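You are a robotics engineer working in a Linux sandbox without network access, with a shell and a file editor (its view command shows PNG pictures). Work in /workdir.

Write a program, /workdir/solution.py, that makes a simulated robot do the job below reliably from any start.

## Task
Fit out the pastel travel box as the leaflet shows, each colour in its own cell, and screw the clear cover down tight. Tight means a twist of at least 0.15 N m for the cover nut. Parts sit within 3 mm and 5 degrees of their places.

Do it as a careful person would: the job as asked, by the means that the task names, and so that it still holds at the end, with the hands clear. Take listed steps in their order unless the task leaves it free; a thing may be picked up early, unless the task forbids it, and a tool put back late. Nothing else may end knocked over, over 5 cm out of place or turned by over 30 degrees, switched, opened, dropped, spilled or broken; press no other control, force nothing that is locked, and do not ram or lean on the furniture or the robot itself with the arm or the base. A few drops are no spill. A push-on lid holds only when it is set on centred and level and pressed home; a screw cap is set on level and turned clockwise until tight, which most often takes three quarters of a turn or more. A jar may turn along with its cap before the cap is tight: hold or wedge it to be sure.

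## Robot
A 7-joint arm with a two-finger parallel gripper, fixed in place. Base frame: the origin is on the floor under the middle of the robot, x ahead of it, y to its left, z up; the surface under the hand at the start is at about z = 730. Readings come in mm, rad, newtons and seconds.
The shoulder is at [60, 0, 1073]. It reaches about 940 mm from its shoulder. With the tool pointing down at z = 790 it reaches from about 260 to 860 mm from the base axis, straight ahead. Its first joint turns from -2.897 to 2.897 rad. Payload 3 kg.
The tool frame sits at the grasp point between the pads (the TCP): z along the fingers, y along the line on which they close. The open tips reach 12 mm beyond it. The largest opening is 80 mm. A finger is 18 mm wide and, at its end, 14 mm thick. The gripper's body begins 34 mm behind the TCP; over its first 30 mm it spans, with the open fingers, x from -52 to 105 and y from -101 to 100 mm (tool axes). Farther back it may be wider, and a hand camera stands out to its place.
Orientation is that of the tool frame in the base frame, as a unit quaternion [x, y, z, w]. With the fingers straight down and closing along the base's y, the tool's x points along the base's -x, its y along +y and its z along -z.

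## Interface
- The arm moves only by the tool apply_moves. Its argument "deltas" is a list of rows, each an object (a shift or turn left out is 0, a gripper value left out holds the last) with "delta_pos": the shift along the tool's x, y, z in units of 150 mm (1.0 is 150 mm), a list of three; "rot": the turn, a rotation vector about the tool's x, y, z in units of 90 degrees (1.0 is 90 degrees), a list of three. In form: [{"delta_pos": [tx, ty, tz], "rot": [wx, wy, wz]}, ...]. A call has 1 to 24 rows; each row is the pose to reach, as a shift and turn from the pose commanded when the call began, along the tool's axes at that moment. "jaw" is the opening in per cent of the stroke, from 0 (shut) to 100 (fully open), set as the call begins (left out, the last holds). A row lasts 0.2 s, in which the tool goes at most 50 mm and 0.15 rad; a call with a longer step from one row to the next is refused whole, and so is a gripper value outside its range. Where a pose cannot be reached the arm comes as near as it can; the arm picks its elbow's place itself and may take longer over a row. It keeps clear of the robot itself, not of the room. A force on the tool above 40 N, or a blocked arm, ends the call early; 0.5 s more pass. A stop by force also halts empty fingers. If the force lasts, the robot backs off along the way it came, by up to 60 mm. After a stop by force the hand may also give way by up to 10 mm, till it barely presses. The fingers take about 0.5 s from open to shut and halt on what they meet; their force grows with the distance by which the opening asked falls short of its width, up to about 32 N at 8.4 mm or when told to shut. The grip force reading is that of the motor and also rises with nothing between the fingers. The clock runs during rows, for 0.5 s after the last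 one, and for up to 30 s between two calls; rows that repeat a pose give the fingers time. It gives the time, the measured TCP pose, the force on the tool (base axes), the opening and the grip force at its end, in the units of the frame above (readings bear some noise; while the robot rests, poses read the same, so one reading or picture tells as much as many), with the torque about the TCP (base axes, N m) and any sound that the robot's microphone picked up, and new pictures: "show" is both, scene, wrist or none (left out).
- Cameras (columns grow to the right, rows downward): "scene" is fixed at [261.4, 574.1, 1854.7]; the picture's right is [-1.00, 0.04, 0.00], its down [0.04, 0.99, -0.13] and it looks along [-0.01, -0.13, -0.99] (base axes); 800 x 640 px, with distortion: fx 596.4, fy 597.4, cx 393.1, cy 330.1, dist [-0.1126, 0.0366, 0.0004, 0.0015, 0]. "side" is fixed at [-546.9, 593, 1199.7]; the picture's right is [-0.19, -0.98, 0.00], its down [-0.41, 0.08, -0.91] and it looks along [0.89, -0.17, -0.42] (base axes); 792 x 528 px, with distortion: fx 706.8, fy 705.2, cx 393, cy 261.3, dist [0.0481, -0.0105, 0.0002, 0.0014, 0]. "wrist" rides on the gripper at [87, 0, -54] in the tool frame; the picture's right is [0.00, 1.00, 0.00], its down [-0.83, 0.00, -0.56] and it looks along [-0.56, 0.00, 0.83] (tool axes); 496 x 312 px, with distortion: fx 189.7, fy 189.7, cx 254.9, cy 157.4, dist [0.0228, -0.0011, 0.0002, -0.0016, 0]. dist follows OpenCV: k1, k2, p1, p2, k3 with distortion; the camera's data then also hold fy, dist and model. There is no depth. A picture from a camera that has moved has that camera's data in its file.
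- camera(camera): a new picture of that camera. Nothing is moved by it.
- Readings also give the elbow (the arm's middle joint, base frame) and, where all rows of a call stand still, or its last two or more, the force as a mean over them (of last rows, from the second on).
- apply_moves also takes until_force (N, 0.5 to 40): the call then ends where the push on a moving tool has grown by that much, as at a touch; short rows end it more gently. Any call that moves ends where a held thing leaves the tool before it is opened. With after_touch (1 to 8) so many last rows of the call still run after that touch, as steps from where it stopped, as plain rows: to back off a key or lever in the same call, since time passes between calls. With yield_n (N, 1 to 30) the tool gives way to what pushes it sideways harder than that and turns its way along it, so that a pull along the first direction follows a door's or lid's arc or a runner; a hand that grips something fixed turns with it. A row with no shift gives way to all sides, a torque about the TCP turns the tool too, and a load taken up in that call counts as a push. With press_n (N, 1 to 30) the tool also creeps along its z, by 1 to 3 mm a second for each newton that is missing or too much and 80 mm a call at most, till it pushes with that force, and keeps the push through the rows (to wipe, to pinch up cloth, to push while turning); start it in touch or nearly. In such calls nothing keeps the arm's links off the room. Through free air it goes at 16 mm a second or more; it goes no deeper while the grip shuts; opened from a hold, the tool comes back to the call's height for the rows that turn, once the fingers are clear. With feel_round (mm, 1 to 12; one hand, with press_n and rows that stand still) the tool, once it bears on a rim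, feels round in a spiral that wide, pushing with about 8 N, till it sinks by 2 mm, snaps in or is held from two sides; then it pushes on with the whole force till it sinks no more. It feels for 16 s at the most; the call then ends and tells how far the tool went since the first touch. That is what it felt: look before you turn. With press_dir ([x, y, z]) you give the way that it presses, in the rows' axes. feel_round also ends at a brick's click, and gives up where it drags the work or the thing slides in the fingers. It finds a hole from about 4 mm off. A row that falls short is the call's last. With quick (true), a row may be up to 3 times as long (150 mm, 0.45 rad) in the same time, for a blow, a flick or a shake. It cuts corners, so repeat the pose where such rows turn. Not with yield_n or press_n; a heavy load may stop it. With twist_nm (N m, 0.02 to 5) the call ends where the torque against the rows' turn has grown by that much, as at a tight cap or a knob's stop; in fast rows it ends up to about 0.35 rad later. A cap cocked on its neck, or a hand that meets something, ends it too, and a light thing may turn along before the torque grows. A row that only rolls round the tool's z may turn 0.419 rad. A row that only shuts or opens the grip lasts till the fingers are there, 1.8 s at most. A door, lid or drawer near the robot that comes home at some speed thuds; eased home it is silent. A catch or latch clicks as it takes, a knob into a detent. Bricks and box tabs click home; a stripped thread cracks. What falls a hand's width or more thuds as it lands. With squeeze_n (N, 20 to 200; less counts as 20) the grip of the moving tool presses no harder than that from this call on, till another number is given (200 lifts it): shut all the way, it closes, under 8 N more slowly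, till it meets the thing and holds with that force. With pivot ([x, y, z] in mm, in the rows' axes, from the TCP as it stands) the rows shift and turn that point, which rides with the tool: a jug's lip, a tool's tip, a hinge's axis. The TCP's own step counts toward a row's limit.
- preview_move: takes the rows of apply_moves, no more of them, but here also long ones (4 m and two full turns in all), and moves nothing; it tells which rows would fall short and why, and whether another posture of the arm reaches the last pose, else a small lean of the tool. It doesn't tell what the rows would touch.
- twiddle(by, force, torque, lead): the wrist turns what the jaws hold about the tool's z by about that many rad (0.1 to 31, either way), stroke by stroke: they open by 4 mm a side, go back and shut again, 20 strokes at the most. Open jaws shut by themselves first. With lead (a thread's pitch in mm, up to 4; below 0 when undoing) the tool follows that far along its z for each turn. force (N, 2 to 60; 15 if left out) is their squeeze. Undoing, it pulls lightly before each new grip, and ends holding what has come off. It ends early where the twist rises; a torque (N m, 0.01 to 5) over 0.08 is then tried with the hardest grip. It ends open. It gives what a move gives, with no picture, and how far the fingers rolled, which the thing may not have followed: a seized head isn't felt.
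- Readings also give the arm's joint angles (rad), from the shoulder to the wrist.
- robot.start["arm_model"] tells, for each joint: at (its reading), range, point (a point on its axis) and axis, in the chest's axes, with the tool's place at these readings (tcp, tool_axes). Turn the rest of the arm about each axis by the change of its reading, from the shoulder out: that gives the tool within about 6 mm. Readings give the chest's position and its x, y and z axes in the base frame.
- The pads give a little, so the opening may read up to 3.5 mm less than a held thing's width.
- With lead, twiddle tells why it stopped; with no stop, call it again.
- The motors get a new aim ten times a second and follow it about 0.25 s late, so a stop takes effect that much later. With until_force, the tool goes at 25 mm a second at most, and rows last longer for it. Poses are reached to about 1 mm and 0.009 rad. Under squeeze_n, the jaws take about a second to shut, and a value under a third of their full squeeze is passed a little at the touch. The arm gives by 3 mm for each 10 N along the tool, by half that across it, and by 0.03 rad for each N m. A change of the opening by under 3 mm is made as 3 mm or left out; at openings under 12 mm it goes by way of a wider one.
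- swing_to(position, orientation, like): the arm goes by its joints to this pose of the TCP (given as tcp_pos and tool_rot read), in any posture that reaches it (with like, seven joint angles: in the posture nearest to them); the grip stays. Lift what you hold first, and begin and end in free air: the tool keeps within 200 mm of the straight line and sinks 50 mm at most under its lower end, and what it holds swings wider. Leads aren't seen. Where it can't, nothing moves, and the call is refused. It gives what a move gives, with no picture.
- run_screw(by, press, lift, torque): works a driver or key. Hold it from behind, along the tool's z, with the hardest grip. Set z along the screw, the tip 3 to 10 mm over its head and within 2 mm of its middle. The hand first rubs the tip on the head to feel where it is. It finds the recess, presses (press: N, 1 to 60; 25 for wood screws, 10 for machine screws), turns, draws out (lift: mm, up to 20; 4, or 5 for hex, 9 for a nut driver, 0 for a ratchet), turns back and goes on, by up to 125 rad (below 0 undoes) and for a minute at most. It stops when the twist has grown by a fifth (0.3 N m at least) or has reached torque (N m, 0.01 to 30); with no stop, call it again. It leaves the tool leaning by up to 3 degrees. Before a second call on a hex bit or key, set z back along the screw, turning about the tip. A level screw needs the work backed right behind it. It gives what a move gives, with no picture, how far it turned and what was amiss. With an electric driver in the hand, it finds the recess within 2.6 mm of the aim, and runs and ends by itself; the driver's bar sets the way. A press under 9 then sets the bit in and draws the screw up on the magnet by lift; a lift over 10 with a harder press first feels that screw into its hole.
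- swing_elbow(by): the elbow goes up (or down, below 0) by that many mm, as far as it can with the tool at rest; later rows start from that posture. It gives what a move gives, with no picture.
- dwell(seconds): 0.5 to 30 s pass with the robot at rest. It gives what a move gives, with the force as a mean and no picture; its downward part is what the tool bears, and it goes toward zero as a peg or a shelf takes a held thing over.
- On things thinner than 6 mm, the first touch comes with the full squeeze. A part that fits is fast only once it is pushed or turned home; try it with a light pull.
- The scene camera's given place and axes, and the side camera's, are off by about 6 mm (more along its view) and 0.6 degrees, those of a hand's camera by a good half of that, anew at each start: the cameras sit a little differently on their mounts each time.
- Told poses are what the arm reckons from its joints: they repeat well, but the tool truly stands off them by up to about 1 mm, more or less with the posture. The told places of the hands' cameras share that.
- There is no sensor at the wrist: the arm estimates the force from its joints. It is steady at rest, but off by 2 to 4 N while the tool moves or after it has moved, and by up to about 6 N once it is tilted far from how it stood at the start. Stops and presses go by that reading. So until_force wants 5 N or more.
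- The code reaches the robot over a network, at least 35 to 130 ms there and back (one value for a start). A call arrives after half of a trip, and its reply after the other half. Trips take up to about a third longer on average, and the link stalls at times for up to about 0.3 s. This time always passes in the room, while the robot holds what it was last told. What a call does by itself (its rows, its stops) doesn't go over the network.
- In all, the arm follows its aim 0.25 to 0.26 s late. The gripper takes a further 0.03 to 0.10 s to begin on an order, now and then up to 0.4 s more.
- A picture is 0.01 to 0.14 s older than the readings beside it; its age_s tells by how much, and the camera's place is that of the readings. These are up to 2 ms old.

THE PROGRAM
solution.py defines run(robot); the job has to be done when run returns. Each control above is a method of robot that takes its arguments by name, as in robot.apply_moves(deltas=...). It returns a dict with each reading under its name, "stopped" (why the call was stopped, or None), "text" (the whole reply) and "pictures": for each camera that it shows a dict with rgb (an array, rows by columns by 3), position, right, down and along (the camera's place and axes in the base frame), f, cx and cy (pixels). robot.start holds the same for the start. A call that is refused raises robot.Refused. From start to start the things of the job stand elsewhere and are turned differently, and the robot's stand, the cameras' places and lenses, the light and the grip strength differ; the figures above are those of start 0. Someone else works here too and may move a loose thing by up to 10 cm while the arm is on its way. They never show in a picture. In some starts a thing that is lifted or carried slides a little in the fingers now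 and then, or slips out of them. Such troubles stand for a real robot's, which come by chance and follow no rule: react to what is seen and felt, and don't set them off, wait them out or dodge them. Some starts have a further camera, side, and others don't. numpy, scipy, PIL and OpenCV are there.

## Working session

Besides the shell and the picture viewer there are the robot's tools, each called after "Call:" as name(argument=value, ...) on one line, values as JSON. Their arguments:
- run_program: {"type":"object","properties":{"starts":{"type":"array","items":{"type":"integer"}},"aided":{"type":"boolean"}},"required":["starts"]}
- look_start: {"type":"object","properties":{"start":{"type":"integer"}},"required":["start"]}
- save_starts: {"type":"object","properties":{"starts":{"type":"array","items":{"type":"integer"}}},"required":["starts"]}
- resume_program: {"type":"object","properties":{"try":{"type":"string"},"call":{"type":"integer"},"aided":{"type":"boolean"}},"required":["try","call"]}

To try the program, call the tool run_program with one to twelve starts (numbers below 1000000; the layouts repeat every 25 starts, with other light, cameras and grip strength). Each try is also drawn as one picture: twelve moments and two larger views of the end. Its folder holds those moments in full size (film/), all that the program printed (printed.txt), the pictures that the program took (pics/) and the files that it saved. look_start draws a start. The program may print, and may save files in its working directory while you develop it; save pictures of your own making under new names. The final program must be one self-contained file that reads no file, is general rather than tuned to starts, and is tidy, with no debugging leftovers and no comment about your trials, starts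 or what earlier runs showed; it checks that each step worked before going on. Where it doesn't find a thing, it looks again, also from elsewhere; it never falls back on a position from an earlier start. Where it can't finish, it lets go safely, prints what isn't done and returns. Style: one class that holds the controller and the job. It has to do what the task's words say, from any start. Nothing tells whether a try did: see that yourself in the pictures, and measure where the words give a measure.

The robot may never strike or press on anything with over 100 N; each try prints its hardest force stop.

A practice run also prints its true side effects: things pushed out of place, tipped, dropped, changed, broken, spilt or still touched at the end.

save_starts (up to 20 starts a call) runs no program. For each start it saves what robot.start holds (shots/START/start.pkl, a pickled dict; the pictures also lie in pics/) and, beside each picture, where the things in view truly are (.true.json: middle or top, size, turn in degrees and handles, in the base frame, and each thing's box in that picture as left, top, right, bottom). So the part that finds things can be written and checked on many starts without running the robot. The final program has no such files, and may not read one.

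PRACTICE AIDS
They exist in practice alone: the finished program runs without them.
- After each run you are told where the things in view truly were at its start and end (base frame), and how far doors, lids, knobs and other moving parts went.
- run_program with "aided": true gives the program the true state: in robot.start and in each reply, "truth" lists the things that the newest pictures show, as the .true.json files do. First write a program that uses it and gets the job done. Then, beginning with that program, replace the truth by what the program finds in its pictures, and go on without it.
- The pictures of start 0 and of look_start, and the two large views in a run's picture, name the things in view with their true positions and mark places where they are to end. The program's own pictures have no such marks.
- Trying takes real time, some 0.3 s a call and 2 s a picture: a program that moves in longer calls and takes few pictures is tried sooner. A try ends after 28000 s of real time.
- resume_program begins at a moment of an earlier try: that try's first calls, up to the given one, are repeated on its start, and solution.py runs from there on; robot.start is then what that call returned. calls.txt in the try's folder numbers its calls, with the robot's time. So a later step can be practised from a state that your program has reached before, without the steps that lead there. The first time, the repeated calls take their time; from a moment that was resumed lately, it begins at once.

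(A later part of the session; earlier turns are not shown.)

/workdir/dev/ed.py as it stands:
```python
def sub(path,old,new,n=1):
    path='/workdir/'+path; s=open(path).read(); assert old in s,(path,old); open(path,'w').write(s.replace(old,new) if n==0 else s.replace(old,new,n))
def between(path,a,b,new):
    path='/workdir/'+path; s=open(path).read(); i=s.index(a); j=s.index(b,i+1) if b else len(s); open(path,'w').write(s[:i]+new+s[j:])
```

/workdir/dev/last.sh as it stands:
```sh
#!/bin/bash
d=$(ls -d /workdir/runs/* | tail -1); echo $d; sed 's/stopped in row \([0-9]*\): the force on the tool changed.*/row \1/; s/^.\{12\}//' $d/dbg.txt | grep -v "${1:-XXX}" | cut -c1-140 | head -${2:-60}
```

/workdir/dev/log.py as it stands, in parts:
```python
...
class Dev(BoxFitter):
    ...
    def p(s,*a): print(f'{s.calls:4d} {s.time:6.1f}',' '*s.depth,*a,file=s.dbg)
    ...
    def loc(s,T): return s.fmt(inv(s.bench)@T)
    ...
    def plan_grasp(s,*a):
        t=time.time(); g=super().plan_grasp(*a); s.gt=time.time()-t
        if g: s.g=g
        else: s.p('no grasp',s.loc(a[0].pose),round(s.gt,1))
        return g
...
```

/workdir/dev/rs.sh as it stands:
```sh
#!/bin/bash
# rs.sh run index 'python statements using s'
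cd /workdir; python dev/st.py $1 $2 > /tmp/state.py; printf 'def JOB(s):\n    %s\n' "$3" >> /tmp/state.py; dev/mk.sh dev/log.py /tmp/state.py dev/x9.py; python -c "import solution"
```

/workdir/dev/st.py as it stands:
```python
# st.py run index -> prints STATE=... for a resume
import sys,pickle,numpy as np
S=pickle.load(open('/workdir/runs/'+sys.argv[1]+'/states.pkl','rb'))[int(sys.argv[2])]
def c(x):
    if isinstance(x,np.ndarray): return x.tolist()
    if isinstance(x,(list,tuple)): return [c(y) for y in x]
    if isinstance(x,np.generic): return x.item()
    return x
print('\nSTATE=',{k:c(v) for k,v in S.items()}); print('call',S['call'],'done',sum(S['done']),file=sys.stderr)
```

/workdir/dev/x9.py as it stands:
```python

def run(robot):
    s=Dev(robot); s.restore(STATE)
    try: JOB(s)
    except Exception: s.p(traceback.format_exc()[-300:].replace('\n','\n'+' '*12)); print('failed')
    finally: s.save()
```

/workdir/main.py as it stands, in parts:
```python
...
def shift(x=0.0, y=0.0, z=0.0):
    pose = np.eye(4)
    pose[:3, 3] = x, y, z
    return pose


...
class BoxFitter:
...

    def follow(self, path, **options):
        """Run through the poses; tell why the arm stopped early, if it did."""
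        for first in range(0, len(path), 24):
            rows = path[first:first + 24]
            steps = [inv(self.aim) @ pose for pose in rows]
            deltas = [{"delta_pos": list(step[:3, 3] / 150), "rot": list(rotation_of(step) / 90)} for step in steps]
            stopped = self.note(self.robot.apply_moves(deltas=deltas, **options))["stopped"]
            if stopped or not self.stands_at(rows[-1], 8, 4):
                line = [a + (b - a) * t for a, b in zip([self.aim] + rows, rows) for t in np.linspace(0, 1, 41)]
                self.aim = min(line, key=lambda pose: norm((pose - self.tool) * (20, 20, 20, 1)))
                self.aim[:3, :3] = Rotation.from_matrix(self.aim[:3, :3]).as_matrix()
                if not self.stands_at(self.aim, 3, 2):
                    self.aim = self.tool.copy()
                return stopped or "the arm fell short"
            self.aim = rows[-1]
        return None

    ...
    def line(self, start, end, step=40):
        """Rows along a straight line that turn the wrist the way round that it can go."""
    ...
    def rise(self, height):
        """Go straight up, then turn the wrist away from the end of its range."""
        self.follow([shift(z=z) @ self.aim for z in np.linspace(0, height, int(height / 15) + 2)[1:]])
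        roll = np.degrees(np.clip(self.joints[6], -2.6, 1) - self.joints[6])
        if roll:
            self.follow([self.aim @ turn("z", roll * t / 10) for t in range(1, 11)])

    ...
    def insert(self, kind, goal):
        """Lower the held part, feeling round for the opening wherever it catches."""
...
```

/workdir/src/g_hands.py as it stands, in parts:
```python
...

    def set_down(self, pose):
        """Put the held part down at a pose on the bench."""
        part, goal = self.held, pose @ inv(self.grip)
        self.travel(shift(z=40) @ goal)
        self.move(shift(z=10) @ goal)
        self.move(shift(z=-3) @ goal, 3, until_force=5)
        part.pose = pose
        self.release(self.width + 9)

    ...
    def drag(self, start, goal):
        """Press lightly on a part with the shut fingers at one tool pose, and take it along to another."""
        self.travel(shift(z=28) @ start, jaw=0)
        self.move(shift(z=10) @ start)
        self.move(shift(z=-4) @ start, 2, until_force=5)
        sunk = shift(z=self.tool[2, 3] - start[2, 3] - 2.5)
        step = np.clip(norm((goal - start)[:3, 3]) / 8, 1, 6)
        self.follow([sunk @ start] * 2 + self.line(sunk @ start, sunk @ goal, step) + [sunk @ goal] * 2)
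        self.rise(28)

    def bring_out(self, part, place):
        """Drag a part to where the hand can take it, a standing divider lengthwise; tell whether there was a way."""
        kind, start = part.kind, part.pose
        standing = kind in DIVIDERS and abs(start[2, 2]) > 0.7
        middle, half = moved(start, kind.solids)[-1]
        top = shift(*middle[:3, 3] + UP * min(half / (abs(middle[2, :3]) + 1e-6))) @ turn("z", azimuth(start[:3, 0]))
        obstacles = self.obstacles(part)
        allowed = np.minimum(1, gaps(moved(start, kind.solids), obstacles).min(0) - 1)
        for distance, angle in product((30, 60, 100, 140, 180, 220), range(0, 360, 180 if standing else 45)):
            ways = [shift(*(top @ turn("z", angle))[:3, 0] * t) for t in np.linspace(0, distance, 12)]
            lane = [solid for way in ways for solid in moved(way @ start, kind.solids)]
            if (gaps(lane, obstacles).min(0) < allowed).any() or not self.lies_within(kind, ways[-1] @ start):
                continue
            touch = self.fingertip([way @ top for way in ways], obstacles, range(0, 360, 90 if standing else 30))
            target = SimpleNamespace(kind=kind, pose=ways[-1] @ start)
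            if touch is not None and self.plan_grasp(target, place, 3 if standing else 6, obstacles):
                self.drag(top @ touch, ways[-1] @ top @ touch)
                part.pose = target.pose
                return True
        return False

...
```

```bash
cd /workdir && dev/last.sh "box \[" 40
```

```text
/workdir/runs/026_start5
 == 2 short divider real 0
   no grasp [-431.4 132.2 0.8 | 64.6 p4.9 r-86.3] 0.1
   locate [0]  [-432.0 132.3 0.2 | 64.6 p4.9 r-83.6] 0.59
   no grasp [-442.1 160.5 0.2 | 64.6 p4.9 r-83.6] 0.1
   no grasp [-459.1 145.1 0.2 | 64.6 p4.9 r-83.6] 0.1
   no grasp [-460.3 122.2 0.2 | 64.6 p4.9 r-83.6] 0.1
   no grasp [-444.9 105.2 0.2 | 64.6 p4.9 r-83.6] 0.0
   no grasp [-488.6 112.1 0.2 | 64.6 p4.9 r-83.6] 0.0
   no grasp [-457.8 78.0 0.2 | 64.6 p4.9 r-83.6] 0.1
   no grasp [-526.2 98.7 0.2 | 64.6 p4.9 r-83.6] 0.0
   no grasp [-474.9 41.9 0.2 | 64.6 p4.9 r-83.6] 0.1
   locate [1] brown [-515.9 3.1 1.1 | 76.3 p0.0 r0.0] 0.7
   locate [1, 2] brown [-515.9 3.2 0.9 | 76.1 p-0.0 r-0.0] 0.71
   take [-516.4 1.1 15.4 | -103.7 p-10.0 r0.0] gap 10.3 cost 0.8 direct True t 0.0 w 18.2 [1.0 -0.0 14.9 | 180.0 p10.0 r0.0]
   set down [-320.0 -90.0 9.5 | 76.2 p0.0 r0.0]
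   STOP [-319.2 -92.1 23.9 | -103.5 p-10.0 r-0.0] F [ 1.2 -2.9  1.5] w 18.2 row 5
   no grasp [-432.0 132.3 0.2 | 64.6 p4.9 r-83.6] 0.1
   locate [3]  [-432.2 132.5 -0.0 | 64.6 p5.0 r-82.4] 0.58
   no grasp [-442.3 160.7 -0.0 | 64.6 p5.0 r-82.4] 0.0
   no grasp [-459.3 145.3 -0.0 | 64.6 p5.0 r-82.4] 0.0
   no grasp [-460.5 122.4 -0.0 | 64.6 p5.0 r-82.4] 0.0
   no grasp [-445.1 105.4 -0.0 | 64.6 p5.0 r-82.4] 0.1
   no grasp [-488.7 112.3 -0.0 | 64.6 p5.0 r-82.4] 0.1
   no grasp [-457.9 78.3 -0.0 | 64.6 p5.0 r-82.4] 0.1
   no grasp [-526.4 98.9 -0.0 | 64.6 p5.0 r-82.4] 0.1
   no grasp [-475.1 42.1 -0.0 | 64.6 p5.0 r-82.4] 0.1
   no grasp [-492.2 6.0 -0.0 | 64.6 p5.0 r-82.4] 0.1
   drag [-434.7 136.1 16.3 | 124.6 p20.0 r0.0] -> [-511.8 -26.6 16.3 | 124.6 p20.0 r0.0]
   STOP [-434.8 135.4 19.1 | 124.7 p20.1 r0.0] F [ 1.  -1.   0.3] w 0.0 row 7
   locate [4]  [-509.4 -30.1 -0.0 | 64.6 p5.0 r-82.4] 0.58
   take [-503.3 -14.2 11.8 | 66.0 p14.9 r7.9] gap 2.7 cost 5.7 direct False t 0.1 w 40.0 
   TROUBLE the short divider is not where it was
 ~~~~~~~~^^^^^^^^^^^^^
  File "solution.py", line 1298, in locate
    try: super().locate(part,views)
         ~~~~~~~~~~~~~~^^^^^^^^^^^^
  File "solution.py", line 891, in locate
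    raise Trouble(f"the {part.kind.name} is not where it was")
<run_path>.Trouble: the short divider is not where it was
```

```bash
cd /workdir && python - <<'E'
import sys; sys.path.insert(0,'dev')
from ed import *
between('src/g_hands.py','        sunk = shift(z=self.tool[2, 3] - start[2, 3] - 2.5)','    def bring_out','''        sunk = shift(z=self.tool[2, 3] - start[2, 3] - 2)
        self.follow([sunk @ start] * 2)
        path = self.line(sunk @ start, sunk @ goal, np.clip(norm((goal - start)[:3, 3]) / 8, 1, 12))
        self.follow([sunk @ start] * 2 + path + [sunk @ goal] * 2, press_n=6, press_dir=list(-start[2, :3]))
        self.rise(28)

''')
sub('dev/log.py',"        else: s.p('no grasp'","        elif len(a)<3: s.p('no grasp'")
sub('dev/log.py',"    def follow","    def follow") if 0 else 0
sub('dev/log.py',"    def set_down(","""    def rise(s,h):
        s.p('rise from',s.loc(s.tool),'aim',s.loc(s.aim),s.force); super().rise(h)
    def set_down(""")
sub('dev/x9.py',"s.p(traceback.format_exc()[-300:].replace('\\n','\\n'+' '*12))","s.p(traceback.format_exc()[-200:].replace('\\n',' '))")
E
dev/rs.sh 023_start5 2 's.install(s.steps[2])'
```

```text
call 127 done 2
```

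Call:
resume_program(try="023_start5", call=127)

```text
start 5: the program ran to its end; ended at 218 s after 27 calls; force stops 0; side effects: none; picture: runs/027_start5/film.png
truly, at the start (base frame, mm): pastel travel box middle [590.0, 63.0, 764.0], turned -89.0 degrees; short divider middle [725.0, 497.0, 739.0], turned -24.0 degrees; short divider middle [711.0, 372.0, 747.0], turned -58.0 degrees; short divider middle [720.0, -39.0, 747.0], turned -89.0 degrees; long divider middle [445.0, 60.0, 747.0], turned -89.0 degrees; long divider middle [481.0, 61.0, 747.0], turned -89.0 degrees; jumbo pastel middle [575.0, 356.0, 748.0], turned -90.0 degrees; jumbo pastel middle [462.0, 594.0, 739.0], turned -115.0 degrees; jumbo pastel middle [575.0, 261.0, 748.0], turned -128.0 degrees; jumbo pastel middle [424.0, 423.0, 748.0], turned -69.0 degrees; jumbo pastel middle [502.0, 258.0, 748.0], turned 21.0 degrees; jumbo pastel middle [634.0, 357.0, 748.0], turned -92.0 degrees; jumbo pastel middle [476.0, 528.0, 739.0], turned -142.0 degrees; jumbo pastel middle [661.0, 268.0, 748.0], turned -155.0 degrees; jumbo pastel middle [524.0, 323.0, 748.0], turned 9.0 degrees; jumbo pastel middle [640.0, 408.0, 748.0], turned 172.0 degrees
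truly, at the end (base frame, mm): pastel travel box middle [590.0, 63.0, 764.0], turned -89.0 degrees; short divider middle [684.0, 509.0, 738.0], turned -38.0 degrees; short divider middle [600.0, 63.0, 755.0], turned 1.0 degrees; short divider middle [599.0, 127.0, 755.0], turned 1.0 degrees; long divider middle [445.0, 60.0, 747.0], turned -89.0 degrees; long divider middle [481.0, 61.0, 747.0], turned -89.0 degrees; jumbo pastel middle [575.0, 356.0, 748.0], turned -90.0 degrees; jumbo pastel middle [462.0, 594.0, 739.0], turned -115.0 degrees; jumbo pastel middle [575.0, 261.0, 748.0], turned -128.0 degrees; jumbo pastel middle [424.0, 423.0, 748.0], turned -69.0 degrees; jumbo pastel middle [502.0, 258.0, 748.0], turned 21.0 degrees; jumbo pastel middle [634.0, 357.0, 748.0], turned -92.0 degrees; jumbo pastel middle [476.0, 528.0, 739.0], turned -142.0 degrees; jumbo pastel middle [661.0, 268.0, 748.0], turned -155.0 degrees; jumbo pastel middle [524.0, 323.0, 748.0], turned 9.0 degrees; jumbo pastel middle [640.0, 408.0, 748.0], turned 172.0 degrees
failed
```

```bash
cd /workdir && dev/last.sh "box \[" 50 | tail -n +10
```

```text
   no grasp [-432.1 132.4 0.1 | 64.8 p4.7 r-84.2] 0.1
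   locate [3]  [-432.1 132.4 -0.2 | 64.3 p5.3 r-82.6] 0.59
   drag [-434.6 136.0 16.2 | 124.3 p20.0 r0.0] -> [-512.6 -26.2 16.2 | 124.3 p20.0 r0.0]
   STOP [-434.6 135.5 18.8 | 124.4 p20.0 r0.3] F [ 1.3 -1.1  1.1] w 0.0 row 7
   rise from [-511.8 -24.5 6.7 | 124.2 p20.1 r0.2] aim [-511.8 -24.5 6.7 | 124.2 p20.1 r0.2] [ 2.8 -4.6  5.5]
   settle [-535.6 -36.9 95.5 | 15.6 p0.0 r0.0] [-1.1  1.1  3.6] [-0.3  0.  -0.1] [ 0.7  1.1  0.3  1.1 -0.3  1.1 -0.9]
   locate [4]  [-510.1 -29.8 -0.2 | 64.3 p5.3 r-82.6] 0.59
   take [-504.0 -14.0 11.8 | 65.6 p15.2 r7.6] gap 2.8 cost 5.6 direct False t 0.1 w 40.0 
   TROUBLE the short divider is not where it was
           ~~~~~~~~~~~~~~^^^^^^^^^^^^   File "solution.py", line 891, in locate     raise Trouble(f"the {part.kind.name} is not where it was
```

```bash
cd /workdir && ls && wc -l src/*.py dev/* && cat src/a_geometry.py src/b_constants.py
```

```text
dev
main.py
pics
runs
shots
solution.py
src
start0
   169 src/a_geometry.py
    97 src/b_constants.py
   155 src/c_motion.py
   163 src/d_vision.py
   107 src/e_box.py
   146 src/f_parts.py
   246 src/g_hands.py
   173 src/h_job.py
    26 dev/base.py
    26 dev/cam.py
    46 dev/core.py
     3 dev/d.sh
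     4 dev/ed.py
    38 dev/geo.py
    23 dev/geo2.py
     2 dev/last.sh
    32 dev/lay.py
    85 dev/log.py
     3 dev/mk.sh
     8 dev/o25.py
    39 dev/off.py
     3 dev/rs.sh
    10 dev/s0.py
     4 dev/sh.py
    15 dev/sheet.py
    15 dev/slides.py
    16 dev/sm.py
     9 dev/st.py
     9 dev/t_box.py
    14 dev/t_cand.py
    16 dev/t_det.py
    15 dev/t_dim.py
    17 dev/t_map.py
     6 dev/t_p0.py
     3 dev/tr.sh
    14 dev/x1.py
    14 dev/x2.py
    22 dev/x3.py
    10 dev/x4.py
    14 dev/x5.py
    10 dev/x6.py
    16 dev/x7.py
     6 dev/x8.py
     6 dev/x9.py
  1855 total
"""Fit out the pastel travel box and screw its clear cover down.

Lengths are in mm and angles in degrees. Poses are 4 x 4 matrices in the base frame.
The box's own frame has its origin under the middle of the body, x along it and the handle at -y.
The bench's frame lies on the middle of the mat, with the leaflet at +y.
A solid is a pair of a pose and half sizes.
"""
from itertools import product
from types import SimpleNamespace

import cv2
import numpy as np
from numpy.linalg import inv, norm
from scipy.ndimage import maximum_filter
from scipy.optimize import linear_sum_assignment
from scipy.spatial.transform import Rotation

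UP = np.array([0.0, 0.0, 1.0])
CORNERS = np.array(list(product((-1, 1), repeat=3)), float)
CELL = 2  # mm per pixel of a plan


def shift(x=0.0, y=0.0, z=0.0):
    pose = np.eye(4)
    pose[:3, 3] = x, y, z
    return pose


def spin(vector):
    """The pose that turns by a rotation vector given in degrees."""
    pose = np.eye(4)
    pose[:3, :3] = cv2.Rodrigues(np.radians(np.asarray(vector, float)))[0]
    return pose


def turn(axis, angle):
    return spin(np.eye(3)["xyz".index(axis)] * angle)


def nudge(step):
    return shift(*step[:3]) @ spin(step[3:6])


def rotation_of(pose):
    return Rotation.from_matrix(pose[:3, :3]).as_rotvec(degrees=True)


def carry(pose, points):
    return np.asarray(points, float) @ pose[:3, :3].T + pose[:3, 3]


def unit(vectors):
    return vectors / (norm(vectors, axis=-1, keepdims=True) + 1e-12)


def wrap(angle, period=360):
    return (angle + period / 2) % period - period / 2


def azimuth(vector):
    return np.degrees(np.arctan2(vector[1], vector[0]))


def angle_between(a, b):
    return np.degrees(np.arctan2(norm(np.cross(a, b)), np.dot(a, b)))


def swing(a, b):
    """The shortest rotation vector that takes direction a to direction b."""
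    return unit(np.cross(a, b)) * angle_between(a, b)


def uprighting(pose):
    """The quarter turns about a pose's x that bring its z nearest to upright."""
    return turn("x", 90 * round(np.arctan2(-pose[2, 1], pose[2, 2]) / (np.pi / 2)))


def block(xs, ys, zs, pose=np.eye(4)):
    bounds = np.array([xs, ys, zs], float)
    return pose @ shift(*bounds.mean(1)), np.ptp(bounds, axis=1) / 2


def moved(pose, solids):
    return [(pose @ place, half) for place, half in solids]


def gaps(first, second):
    """For each pair of solids, their widest separation along any axis; below 0 they overlap."""
    (pose_a, half_a), (pose_b, half_b) = ([np.array(column) for column in zip(*s)] for s in (first, second))
    axes_a, axes_b = np.broadcast_arrays(pose_a[:, None, :3, :3].swapaxes(2, 3),
                                         pose_b[None, :, :3, :3].swapaxes(2, 3))
    crossed = np.cross(axes_a[:, :, :, None], axes_b[:, :, None]).reshape(len(first), len(second), 9, 3)
    axes = np.concatenate([axes_a, axes_b, unit(crossed + 1e-6 * UP)], 2)
    apart = abs(axes @ (pose_a[:, None, :3, 3:] - pose_b[None, :, :3, 3:]))
    apart -= abs(axes @ axes_a.swapaxes(2, 3)) @ half_a[:, None, :, None]
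    apart -= abs(axes @ axes_b.swapaxes(2, 3)) @ half_b[None, :, :, None]
    return apart.max((2, 3))


def hidden(eye, points, solids):
    """Which points lie behind or inside one of the solids, seen from the eye."""
    blocked = np.zeros(points.shape[:-1], bool)
    for pose, half in solids:
        origin = (eye - pose[:3, 3]) @ pose[:3, :3]
        slope = 1 / ((points - eye) @ pose[:3, :3] + 1e-9)
        middle, extent = -origin * slope, (half - 0.3) * abs(slope)
        enter, leave = (middle - extent).max(-1), (middle + extent).min(-1)
        blocked |= (enter < leave) & (enter < 1) & (leave > 0)
    return blocked


def taps(image, yaw, xs, ys):
    """Copies of a plan, each shifted to bring one point of a turned grid onto the origin."""
    points = np.rint(carry(turn("z", yaw), [(x, y, 0) for x in xs for y in ys])[:, :2] / CELL).astype(int)
    rim = abs(points).max()
    padded, (height, width) = np.pad(image, rim), image.shape
    return np.array([padded[y:y + height, x:x + width] for x, y in points + rim])


def rectangle(half_x, half_y):
    return [(half_x, -half_y), (half_x, half_y), (-half_x, half_y), (-half_x, -half_y)]


def circle(radius, sides=24):
    angles = np.arange(sides) * 2 * np.pi / sides
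    return radius * np.c_[np.cos(angles), np.sin(angles)]


def prism(outline, low, high, cap, pose=np.eye(4)):
    """Samples along the convex edges of a prism with an anticlockwise outline.

    Each holds a point, the edge's direction, the vectors across its two faces and their normals.
    Short edges are sampled more densely, so that they count too.
    """
    def steps(length):
        count = max(1, round(np.sqrt(length * 2.5) - 1))
        return (np.arange(count) + 0.5) / count * length

    corners, rise, samples = np.c_[outline, np.zeros(len(outline))], UP * (high - low), []
    for before, here, after in zip(np.roll(corners, 1, 0), corners, np.roll(corners, -1, 0)):
        arriving, leaving = unit(here - before), unit(after - here)
        out = np.cross(leaving, UP)
        for step in steps(norm(after - here)):
            samples.append([here + leaving * step + UP * high, leaving, -out * cap, -rise, UP, out])
            samples.append([here + leaving * step + UP * low, leaving, -out * cap, rise, -UP, out])
        if np.cross(arriving, leaving)[2] > 0:
            samples += [[here + UP * (low + step), UP, before - here, after - here, np.cross(arriving, UP), out]
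                        for step in steps(high - low)]
    samples = np.array(samples) @ pose[:3, :3].T
    samples[:, 0] += pose[:3, 3]
    return samples


def marking(outline, pose):
    """Samples along the border of a flat shape."""
    samples = prism(outline, 0, 0, 100, pose)
    samples = samples[samples[:, 4] @ pose[:3, 2] > 0.5]
    samples[:, 5] = -samples[:, 4]
    return samples


def notched(half_x, half_y, places, depth):
    """One long side of an outline, from -x to +x, with notches 5 mm wide."""
    side = [(-half_x, half_y)]
    for x in places:
        side += [(x - 2.5, half_y), (x - 2.5, half_y + depth), (x + 2.5, half_y + depth), (x + 2.5, half_y)]
    return side + [(half_x, half_y)]


def outward(limit, step):
    return [0] + [sign * value for value in range(step, limit + 1, step) for sign in (1, -1)]


def holding(top, depths, sides, offsets=(0,), rolls=(0,), pitch=30):
    """The ways to pinch a thing from above, each with its cost, the plainest first.

    A side is a yaw, the width across it and a cost. The first depth and offset are the best.
    """
    return sorted((cost + 0.4 * (depths[0] - depth) + 0.02 * abs(offset - offsets[0]) + 0.06 * np.hypot(roll, tilt),
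                   yaw, width, offset, top - depth, roll, tilt)
                  for depth, (yaw, width, cost), offset, roll, tilt
                  in product(depths, sides, offsets, rolls, outward(pitch, 10)))


DOWN = turn("x", 180)
TIP = 12
TABLE_Z, MAT_X, MAT_STEP = 730, 420, 8.3
FLOOR, DIVIDER_TOP, RIM, STUD_X = 9, 25, 30, 144
SHORT_SLOTS, LONG_SLOTS = (-64, 0, 64), (19, -19)
# In the leaflet's order; log ratios of red to green, of green to blue, and of brightness to the ground's.
SHADES = dict(yellow=(0.12, 1.3, 0.55), orange=(0.55, 0.96, 0.55), red=(1.21, 0.04, 0.42), pink=(0.39, -0.21, 0.55),
              green=(-0.7, 0.79, 0.2), teal=(-1.27, -0.04, 0.18), blue=(-0.52, -0.75, 0.3), purple=(0.55, -0.9, 0.2),
              white=(0, -0.03, 0.55), grey=(0, -0.09, 0.08), brown=(0.37, 0.27, -0.1), black=(0, -0.1, -0.8))

WARM, BRIGHT = np.array([1.0, 0.0, -1.0]), np.ones(3)
WELL = notched(126, 55, SHORT_SLOTS, 5) + [(y, -x) for x, y in notched(55, 126, (-19, 19), 5)[1:-1]]
WELL += [(-x, -y) for x, y in WELL]
BOX = SimpleNamespace(
    tone=WARM,
    edges=np.concatenate([prism(rectangle(160, 67), 0, RIM, 12), prism(WELL, FLOOR, RIM, 12)]),
    solids=[block((-160, 160), (-67, 67), (0, FLOOR)),
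            block((-160, 160), (55, 67), (0, RIM)), block((-160, 160), (-67, -55), (0, RIM)),
            block((126, 160), (-67, 67), (0, RIM)), block((-160, -126), (-67, 67), (0, RIM)),
            block((141, 147), (-3, 3), (RIM, 50)), block((-147, -141), (-3, 3), (RIM, 50)),
            block((-52, 52), (-88, -67), (8, 22))])
BOARD = shift(-21, 152.4, 6) @ turn("x", 60) @ shift(0, 150, 0)
LEAFLET = SimpleNamespace(
    tone=BRIGHT,
    edges=marking(rectangle(211.5, 150), BOARD),
    solids=[block((-212, 212), (-152, 152), (-6, 0), BOARD), block((-170, 130), (163, 323), (0, 12))])
MAT = SimpleNamespace(
    tone=None,
    edges=prism(rectangle(MAT_X, 275), -MAT_STEP, 0, 100, shift(y=75)),
    solids=[block((-MAT_X, MAT_X), (-200, 350), (-50, 0)), block((-900, 900), (-400, 600), (-50, -MAT_STEP))])
HOLDERS = [block((x - 7, x + 7), (y - 11, y + 11), (0, 6))
           for x, y in [*product((-246, -155, -94, -3, 59, 150), [118]), *product((-101, 101), (-119, -155))]]

# entry: how far over its place a part is clear of the box; slack: how high it may stop and still be in.
DIVIDER = dict(tone=WARM, levels=[9], rise=4, rests=[turn("x", angle) for angle in (0, 90, -90)],
               symmetry=180, entry=29, slack=2.5, lean=22, opening=14)
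FACES = [(0, 4, 0), (180, 4, 0)]
SHORT = SimpleNamespace(
    name="short divider", half=np.array([59, 2, 8]), yaw_step=4, **DIVIDER,
    holds=holding(8, (9, 7, 5, 3), FACES, outward(50, 10) + [55, -55], outward(27, 3)),
    edges=prism([(-59, -8), (59, -8)] + notched(59, 8, (-19, 19), -8)[::-1], -2, 2, 16, turn("x", 90)))
LONG = SimpleNamespace(
    name="long divider", half=np.array([130, 2, 8]), yaw_step=2, **DIVIDER,
    holds=holding(8, (9, 7, 5), FACES, (46, 38, 30, 20, 0, -30, 80, -80), outward(27, 3), 20),
    edges=prism(notched(130, -8, SHORT_SLOTS, 8) + [(130, 8), (-130, 8)], -2, 2, 16, turn("x", 90)))
FLAT_HOLDS = holding(2, (5, 3), [(0, 16, 0), (180, 16, 0)], outward(50, 10))
PASTEL = SimpleNamespace(
    name="pastel", half=np.array([25, 9.5, 9.5]), tone=None, levels=[17, 9], rise=8, yaw_step=10,
    rests=[turn("x", 22), turn("x", -22), turn("y", 12), turn("y", -12)], symmetry=180, entry=30, lean=22, opening=28,
    holds=holding(9.5, (7, 5, 3), [(0, 19, 0), (180, 19, 0), (90, 50, 1), (270, 50, 1)], outward(8, 8), outward(12, 6)),
    edges=prism(rectangle(22.3, 6.8), -6.8, 6.8, 18), rounding=2.7)
NUT = SimpleNamespace(
    name="nut", half=np.array([12.2, 12.2, 7]), tone=None, levels=[9], rise=4, yaw_step=180,
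    rests=[turn("z", yaw) @ turn("y", 55) for yaw in range(0, 360, 45)], symmetry=30, entry=24, slack=9, lean=12, opening=36,
    holds=holding(6.3, (10, 7), [(yaw, 24.5, 0) for yaw in range(0, 360, 10)], pitch=60),
    edges=np.concatenate([prism(circle(12.1), -3, 6.3, 20), marking(circle(3.4, 12), shift(z=6.3))]))
KNOB = prism(circle(10.4), 11, 21.8, 20)
COVER = SimpleNamespace(
    name="cover", half=np.array([160, 67, 2]), tone=None, levels=[4], rise=2, yaw_step=2,
    rests=[], symmetry=180, entry=28, slack=2.5, lean=12, opening=36,
    holds=holding(22, [15], [(yaw, 21, abs(yaw % 180 - 82) / 20) for yaw in range(7, 360, 15)], pitch=20),
    edges=np.concatenate([KNOB[KNOB[:, 0, 2] > 11.1]] + [marking(circle(radius, 14), shift(x, 0, 2))
                                                        for x in (-STUD_X, STUD_X) for radius in (3.3, 7)]))
DIVIDERS, KINDS = (SHORT, LONG), (LONG, SHORT, COVER, PASTEL, NUT)
for _kind in KINDS:
    _kind.solids = [(np.eye(4), _kind.half)] + [block((-11, 11), (-11, 11), (2, 24))] * (_kind is COVER)


def leaflet_steps():
    """The parts in the leaflet's order, each with its place in the box."""
    steps = [(SHORT, None, shift(x, 0, FLOOR + 8) @ turn("z", 90)) for x in SHORT_SLOTS]
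    steps += [(LONG, None, shift(0, y, FLOOR + 8)) for y in LONG_SLOTS]
    steps += [(PASTEL, colour, shift(x, y, FLOOR + 9.5))
              for colour, (y, x) in zip(SHADES, product((38, 0, -38), (-96, -32, 32, 96)))]
    steps += [(COVER, None, shift(z=RIM + 2))] + [(NUT, None, shift(x, 0, RIM + 11)) for x in (STUD_X, -STUD_X)]
    return [SimpleNamespace(kind=kind, colour=colour, place=place, done=False) for kind, colour, place in steps]


class Trouble(Exception):
    """A step did not work."""
```

```bash
cd /workdir && cat src/c_motion.py
```

```text
class BoxFitter:
    """Drives the arm, finds the parts with the cameras and does the job."""

    def __init__(self, robot):
        self.robot = robot
        chest = shift(*robot.start["chest position"])
        chest[:3, :3] = np.transpose(robot.start["chest axes"])
        self.shoulder = carry(chest, robot.start["arm_model"]["point"][1])
        self.random = np.random.default_rng(0)
        self.lens, self.white = np.eye(4), np.ones(3)
        self.box = self.bench = None
        self.steps, self.parts = leaflet_steps(), []
        self.held = self.grip = None
        self.note(robot.start)
        self.aim = self.tool.copy()

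    # ---- the arm ----

    def note(self, reply):
        self.tool = shift(*reply["tcp_pos"])
        self.tool[:3, :3] = Rotation.from_quat(reply["tool_rot"]).as_matrix()
        self.width, self.force = reply["width"], np.array(reply["ft_force"])
        self.joints = np.array(reply["joint angles"])
        return reply

    def stands_at(self, pose, distance, angle):
        error = inv(pose) @ self.tool
        return norm(error[:3, 3]) < distance and norm(rotation_of(error)) < angle

    def follow(self, path, **options):
        """Run through the poses; tell why the arm stopped early, if it did."""
        for first in range(0, len(path), 24):
            rows = path[first:first + 24]
            steps = [inv(self.aim) @ pose for pose in rows]
            deltas = [{"delta_pos": list(step[:3, 3] / 150), "rot": list(rotation_of(step) / 90)} for step in steps]
            stopped = self.note(self.robot.apply_moves(deltas=deltas, **options))["stopped"]
            if stopped or not self.stands_at(rows[-1], 8, 4):
                line = [a + (b - a) * t for a, b in zip([self.aim] + rows, rows) for t in np.linspace(0, 1, 41)]
                self.aim = min(line, key=lambda pose: norm((pose - self.tool) * (20, 20, 20, 1)))
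                self.aim[:3, :3] = Rotation.from_matrix(self.aim[:3, :3]).as_matrix()
                if not self.stands_at(self.aim, 3, 2):
                    self.aim = self.tool.copy()
                return stopped or "the arm fell short"
            self.aim = rows[-1]
        return None

    def attitude(self, pose):
        """The tool's lean, its bearing from the shoulder, and its heading within the wrist's range."""
        lean = swing(-UP, pose[:3, 2])
        bearing = azimuth(pose[:3, 3] - self.shoulder)
        return lean, bearing, (azimuth((spin(-lean) @ pose)[:3, 0]) - bearing - 45) % 360 + 45

    def line(self, start, end, step=40):
        """Rows along a straight line that turn the wrist the way round that it can go."""
        (lean_a, bearing_a, heading_a), (lean_b, bearing_b, heading_b) = self.attitude(start), self.attitude(end)
        yaw = heading_b - heading_a + wrap(bearing_b - bearing_a)
        way = end[:3, 3] - start[:3, 3]
        count = int(max(norm(way) / step, np.hypot(abs(yaw) * 1.05, norm(lean_b - lean_a) * 1.2) / 7.5)) + 1
        return [shift(*(start[:3, 3] + way * t)) @ spin(lean_a + (lean_b - lean_a) * t)
                @ turn("z", bearing_a + heading_a + yaw * t) @ DOWN for t in np.arange(1, count + 1) / count]

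    def move(self, goal, step=40, **options):
        return self.follow(self.line(self.aim, goal, step), **options)

    def set_jaws(self, opening):
        """Work the fingers; a stop by force halts them, so they are told again."""
        for _ in range(3):
            if not self.follow([self.aim] * 2, jaw=opening / 0.8):
                return

    def reaches(self, pose):
        wrist = pose[:3, 3] - 207 * pose[:3, 2] - self.shoulder
        stretch = np.hypot(wrist @ pose[:3, 2], norm(wrist @ pose[:3, :2]) - 88)
        return stretch < 700 and norm((pose[:3, 3] - self.shoulder)[:2]) > 270 and 72 < self.attitude(pose)[2] < 378

    def hand(self, opening):
        """The solids of the hand in the tool's frame: finger tips, finger roots, body, camera, wrist."""
        inner = opening / 2
        fingers = [block((-9, 9), (side * inner, side * (inner + thickness)), span)
                   for thickness, span in ((14, (-12, 12)), (26, (-36, -12))) for side in (1, -1)]
        return fingers + [block((-19, 19), (-94, 94), (-60, -34)), block((-24, 24), (-101, 101), (-66, -41)),
                          block((-30, 30), (-98, 98), (-100, -66)), block((-52, 0), (-17, 17), (-85, -39)),
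                          block((20, 106), (-15, 15), (-110, -40)), block((-55, 55), (-55, 55), (-290, -100))]

    def contents(self):
        """The solids of the box and of the parts fitted so far, in the box's frame."""
        return BOX.solids + [solid for step in self.steps if step.done for solid in moved(step.place, step.kind.solids)]

    def fixtures(self):
        return moved(self.bench, LEAFLET.solids) + moved(self.box, self.contents())

    def scenery(self, spared=None):
        """All that can hide a thing."""
        return self.fixtures() + [solid for part in self.parts if part is not self.held and part is not spared
                                  for solid in moved(part.pose, part.kind.solids)]

    def obstacles(self, spared=None):
        return self.scenery(spared) + moved(self.bench, MAT.solids + HOLDERS)

    def room(self, poses, opening, obstacles):
        """The empty hand's least gap to the obstacles; that of its body counts for less than that of the tips."""
        hand = self.hand(opening)
        least = np.min([gaps(moved(pose, hand), obstacles).min(1) for pose in poses], 0)
        return min(least[:2].min(), least[2:].min() - 1.5)

    def clearance(self, poses, obstacles):
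        """The least gap between the hand, with what it holds, and the obstacles."""
        hand = self.hand(self.width) + (moved(self.grip, self.held.kind.solids) if self.held else [])
        return min(gaps(moved(pose, hand), obstacles).min() for pose in poses)

    def travel(self, goal, **options):
        """Go to a pose in free air: directly, or else higher up and along the lane in front of the leaflet."""
        def lifted(pose, height, lane=np.inf):
            x, y, z = carry(inv(self.bench), pose[:3, 3])
            return shift(*(self.bench[:3, :3] @ [0, min(y, lane) - y, max(z, height) - z])) @ pose

        routes = [[]] + [[lifted(self.aim, z), lifted(goal, z)] for z in (75, 110)]
        routes += [[lifted(self.aim, z, 130), lifted(self.aim, z, y), lifted(goal, z, y), lifted(goal, z, 130)]
                   for z, y in ((110, 50), (110, -10), (170, -50))]
        obstacles = self.obstacles()
        wanted = min(14, self.clearance([self.aim, goal], obstacles) - 1)
        best, widest = None, -np.inf
        for route in routes:
            stops = [self.aim] + route + [goal]
            path = [row for a, b in zip(stops, stops[1:]) for row in self.line(a, b)]
            gap = self.clearance(path, obstacles)
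            if gap > widest:
                best, widest = path, gap
            if gap >= wanted:
                break
        if widest < min(0, self.clearance([self.aim], obstacles) - 1):
            raise Trouble("there is no free way for the hand")
        stopped = self.follow(best + [goal], **options)
        if stopped:
            raise Trouble(f"the way was cut short ({stopped})")
        self.settle(goal)

    def settle(self, goal):
        """Keep the elbow up, and the arm's aim where the tool is."""
        if abs(self.joints[2]) > 0.5:
            self.note(self.robot.swing_elbow(by=200))
        if not self.stands_at(goal, 1.1, 0.55):
            try:
                self.note(self.robot.swing_to(position=list(goal[:3, 3]), like=list(self.joints),
                                              orientation=list(Rotation.from_matrix(goal[:3, :3]).as_quat())))
            except self.robot.Refused:
                self.aim = self.tool.copy()

    def rise(self, height):
        """Go straight up, then turn the wrist away from the end of its range."""
        self.follow([shift(z=z) @ self.aim for z in np.linspace(0, height, int(height / 15) + 2)[1:]])
        roll = np.degrees(np.clip(self.joints[6], -2.6, 1) - self.joints[6])
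        if roll:
            self.follow([self.aim @ turn("z", roll * t / 10) for t in range(1, 11)])
```

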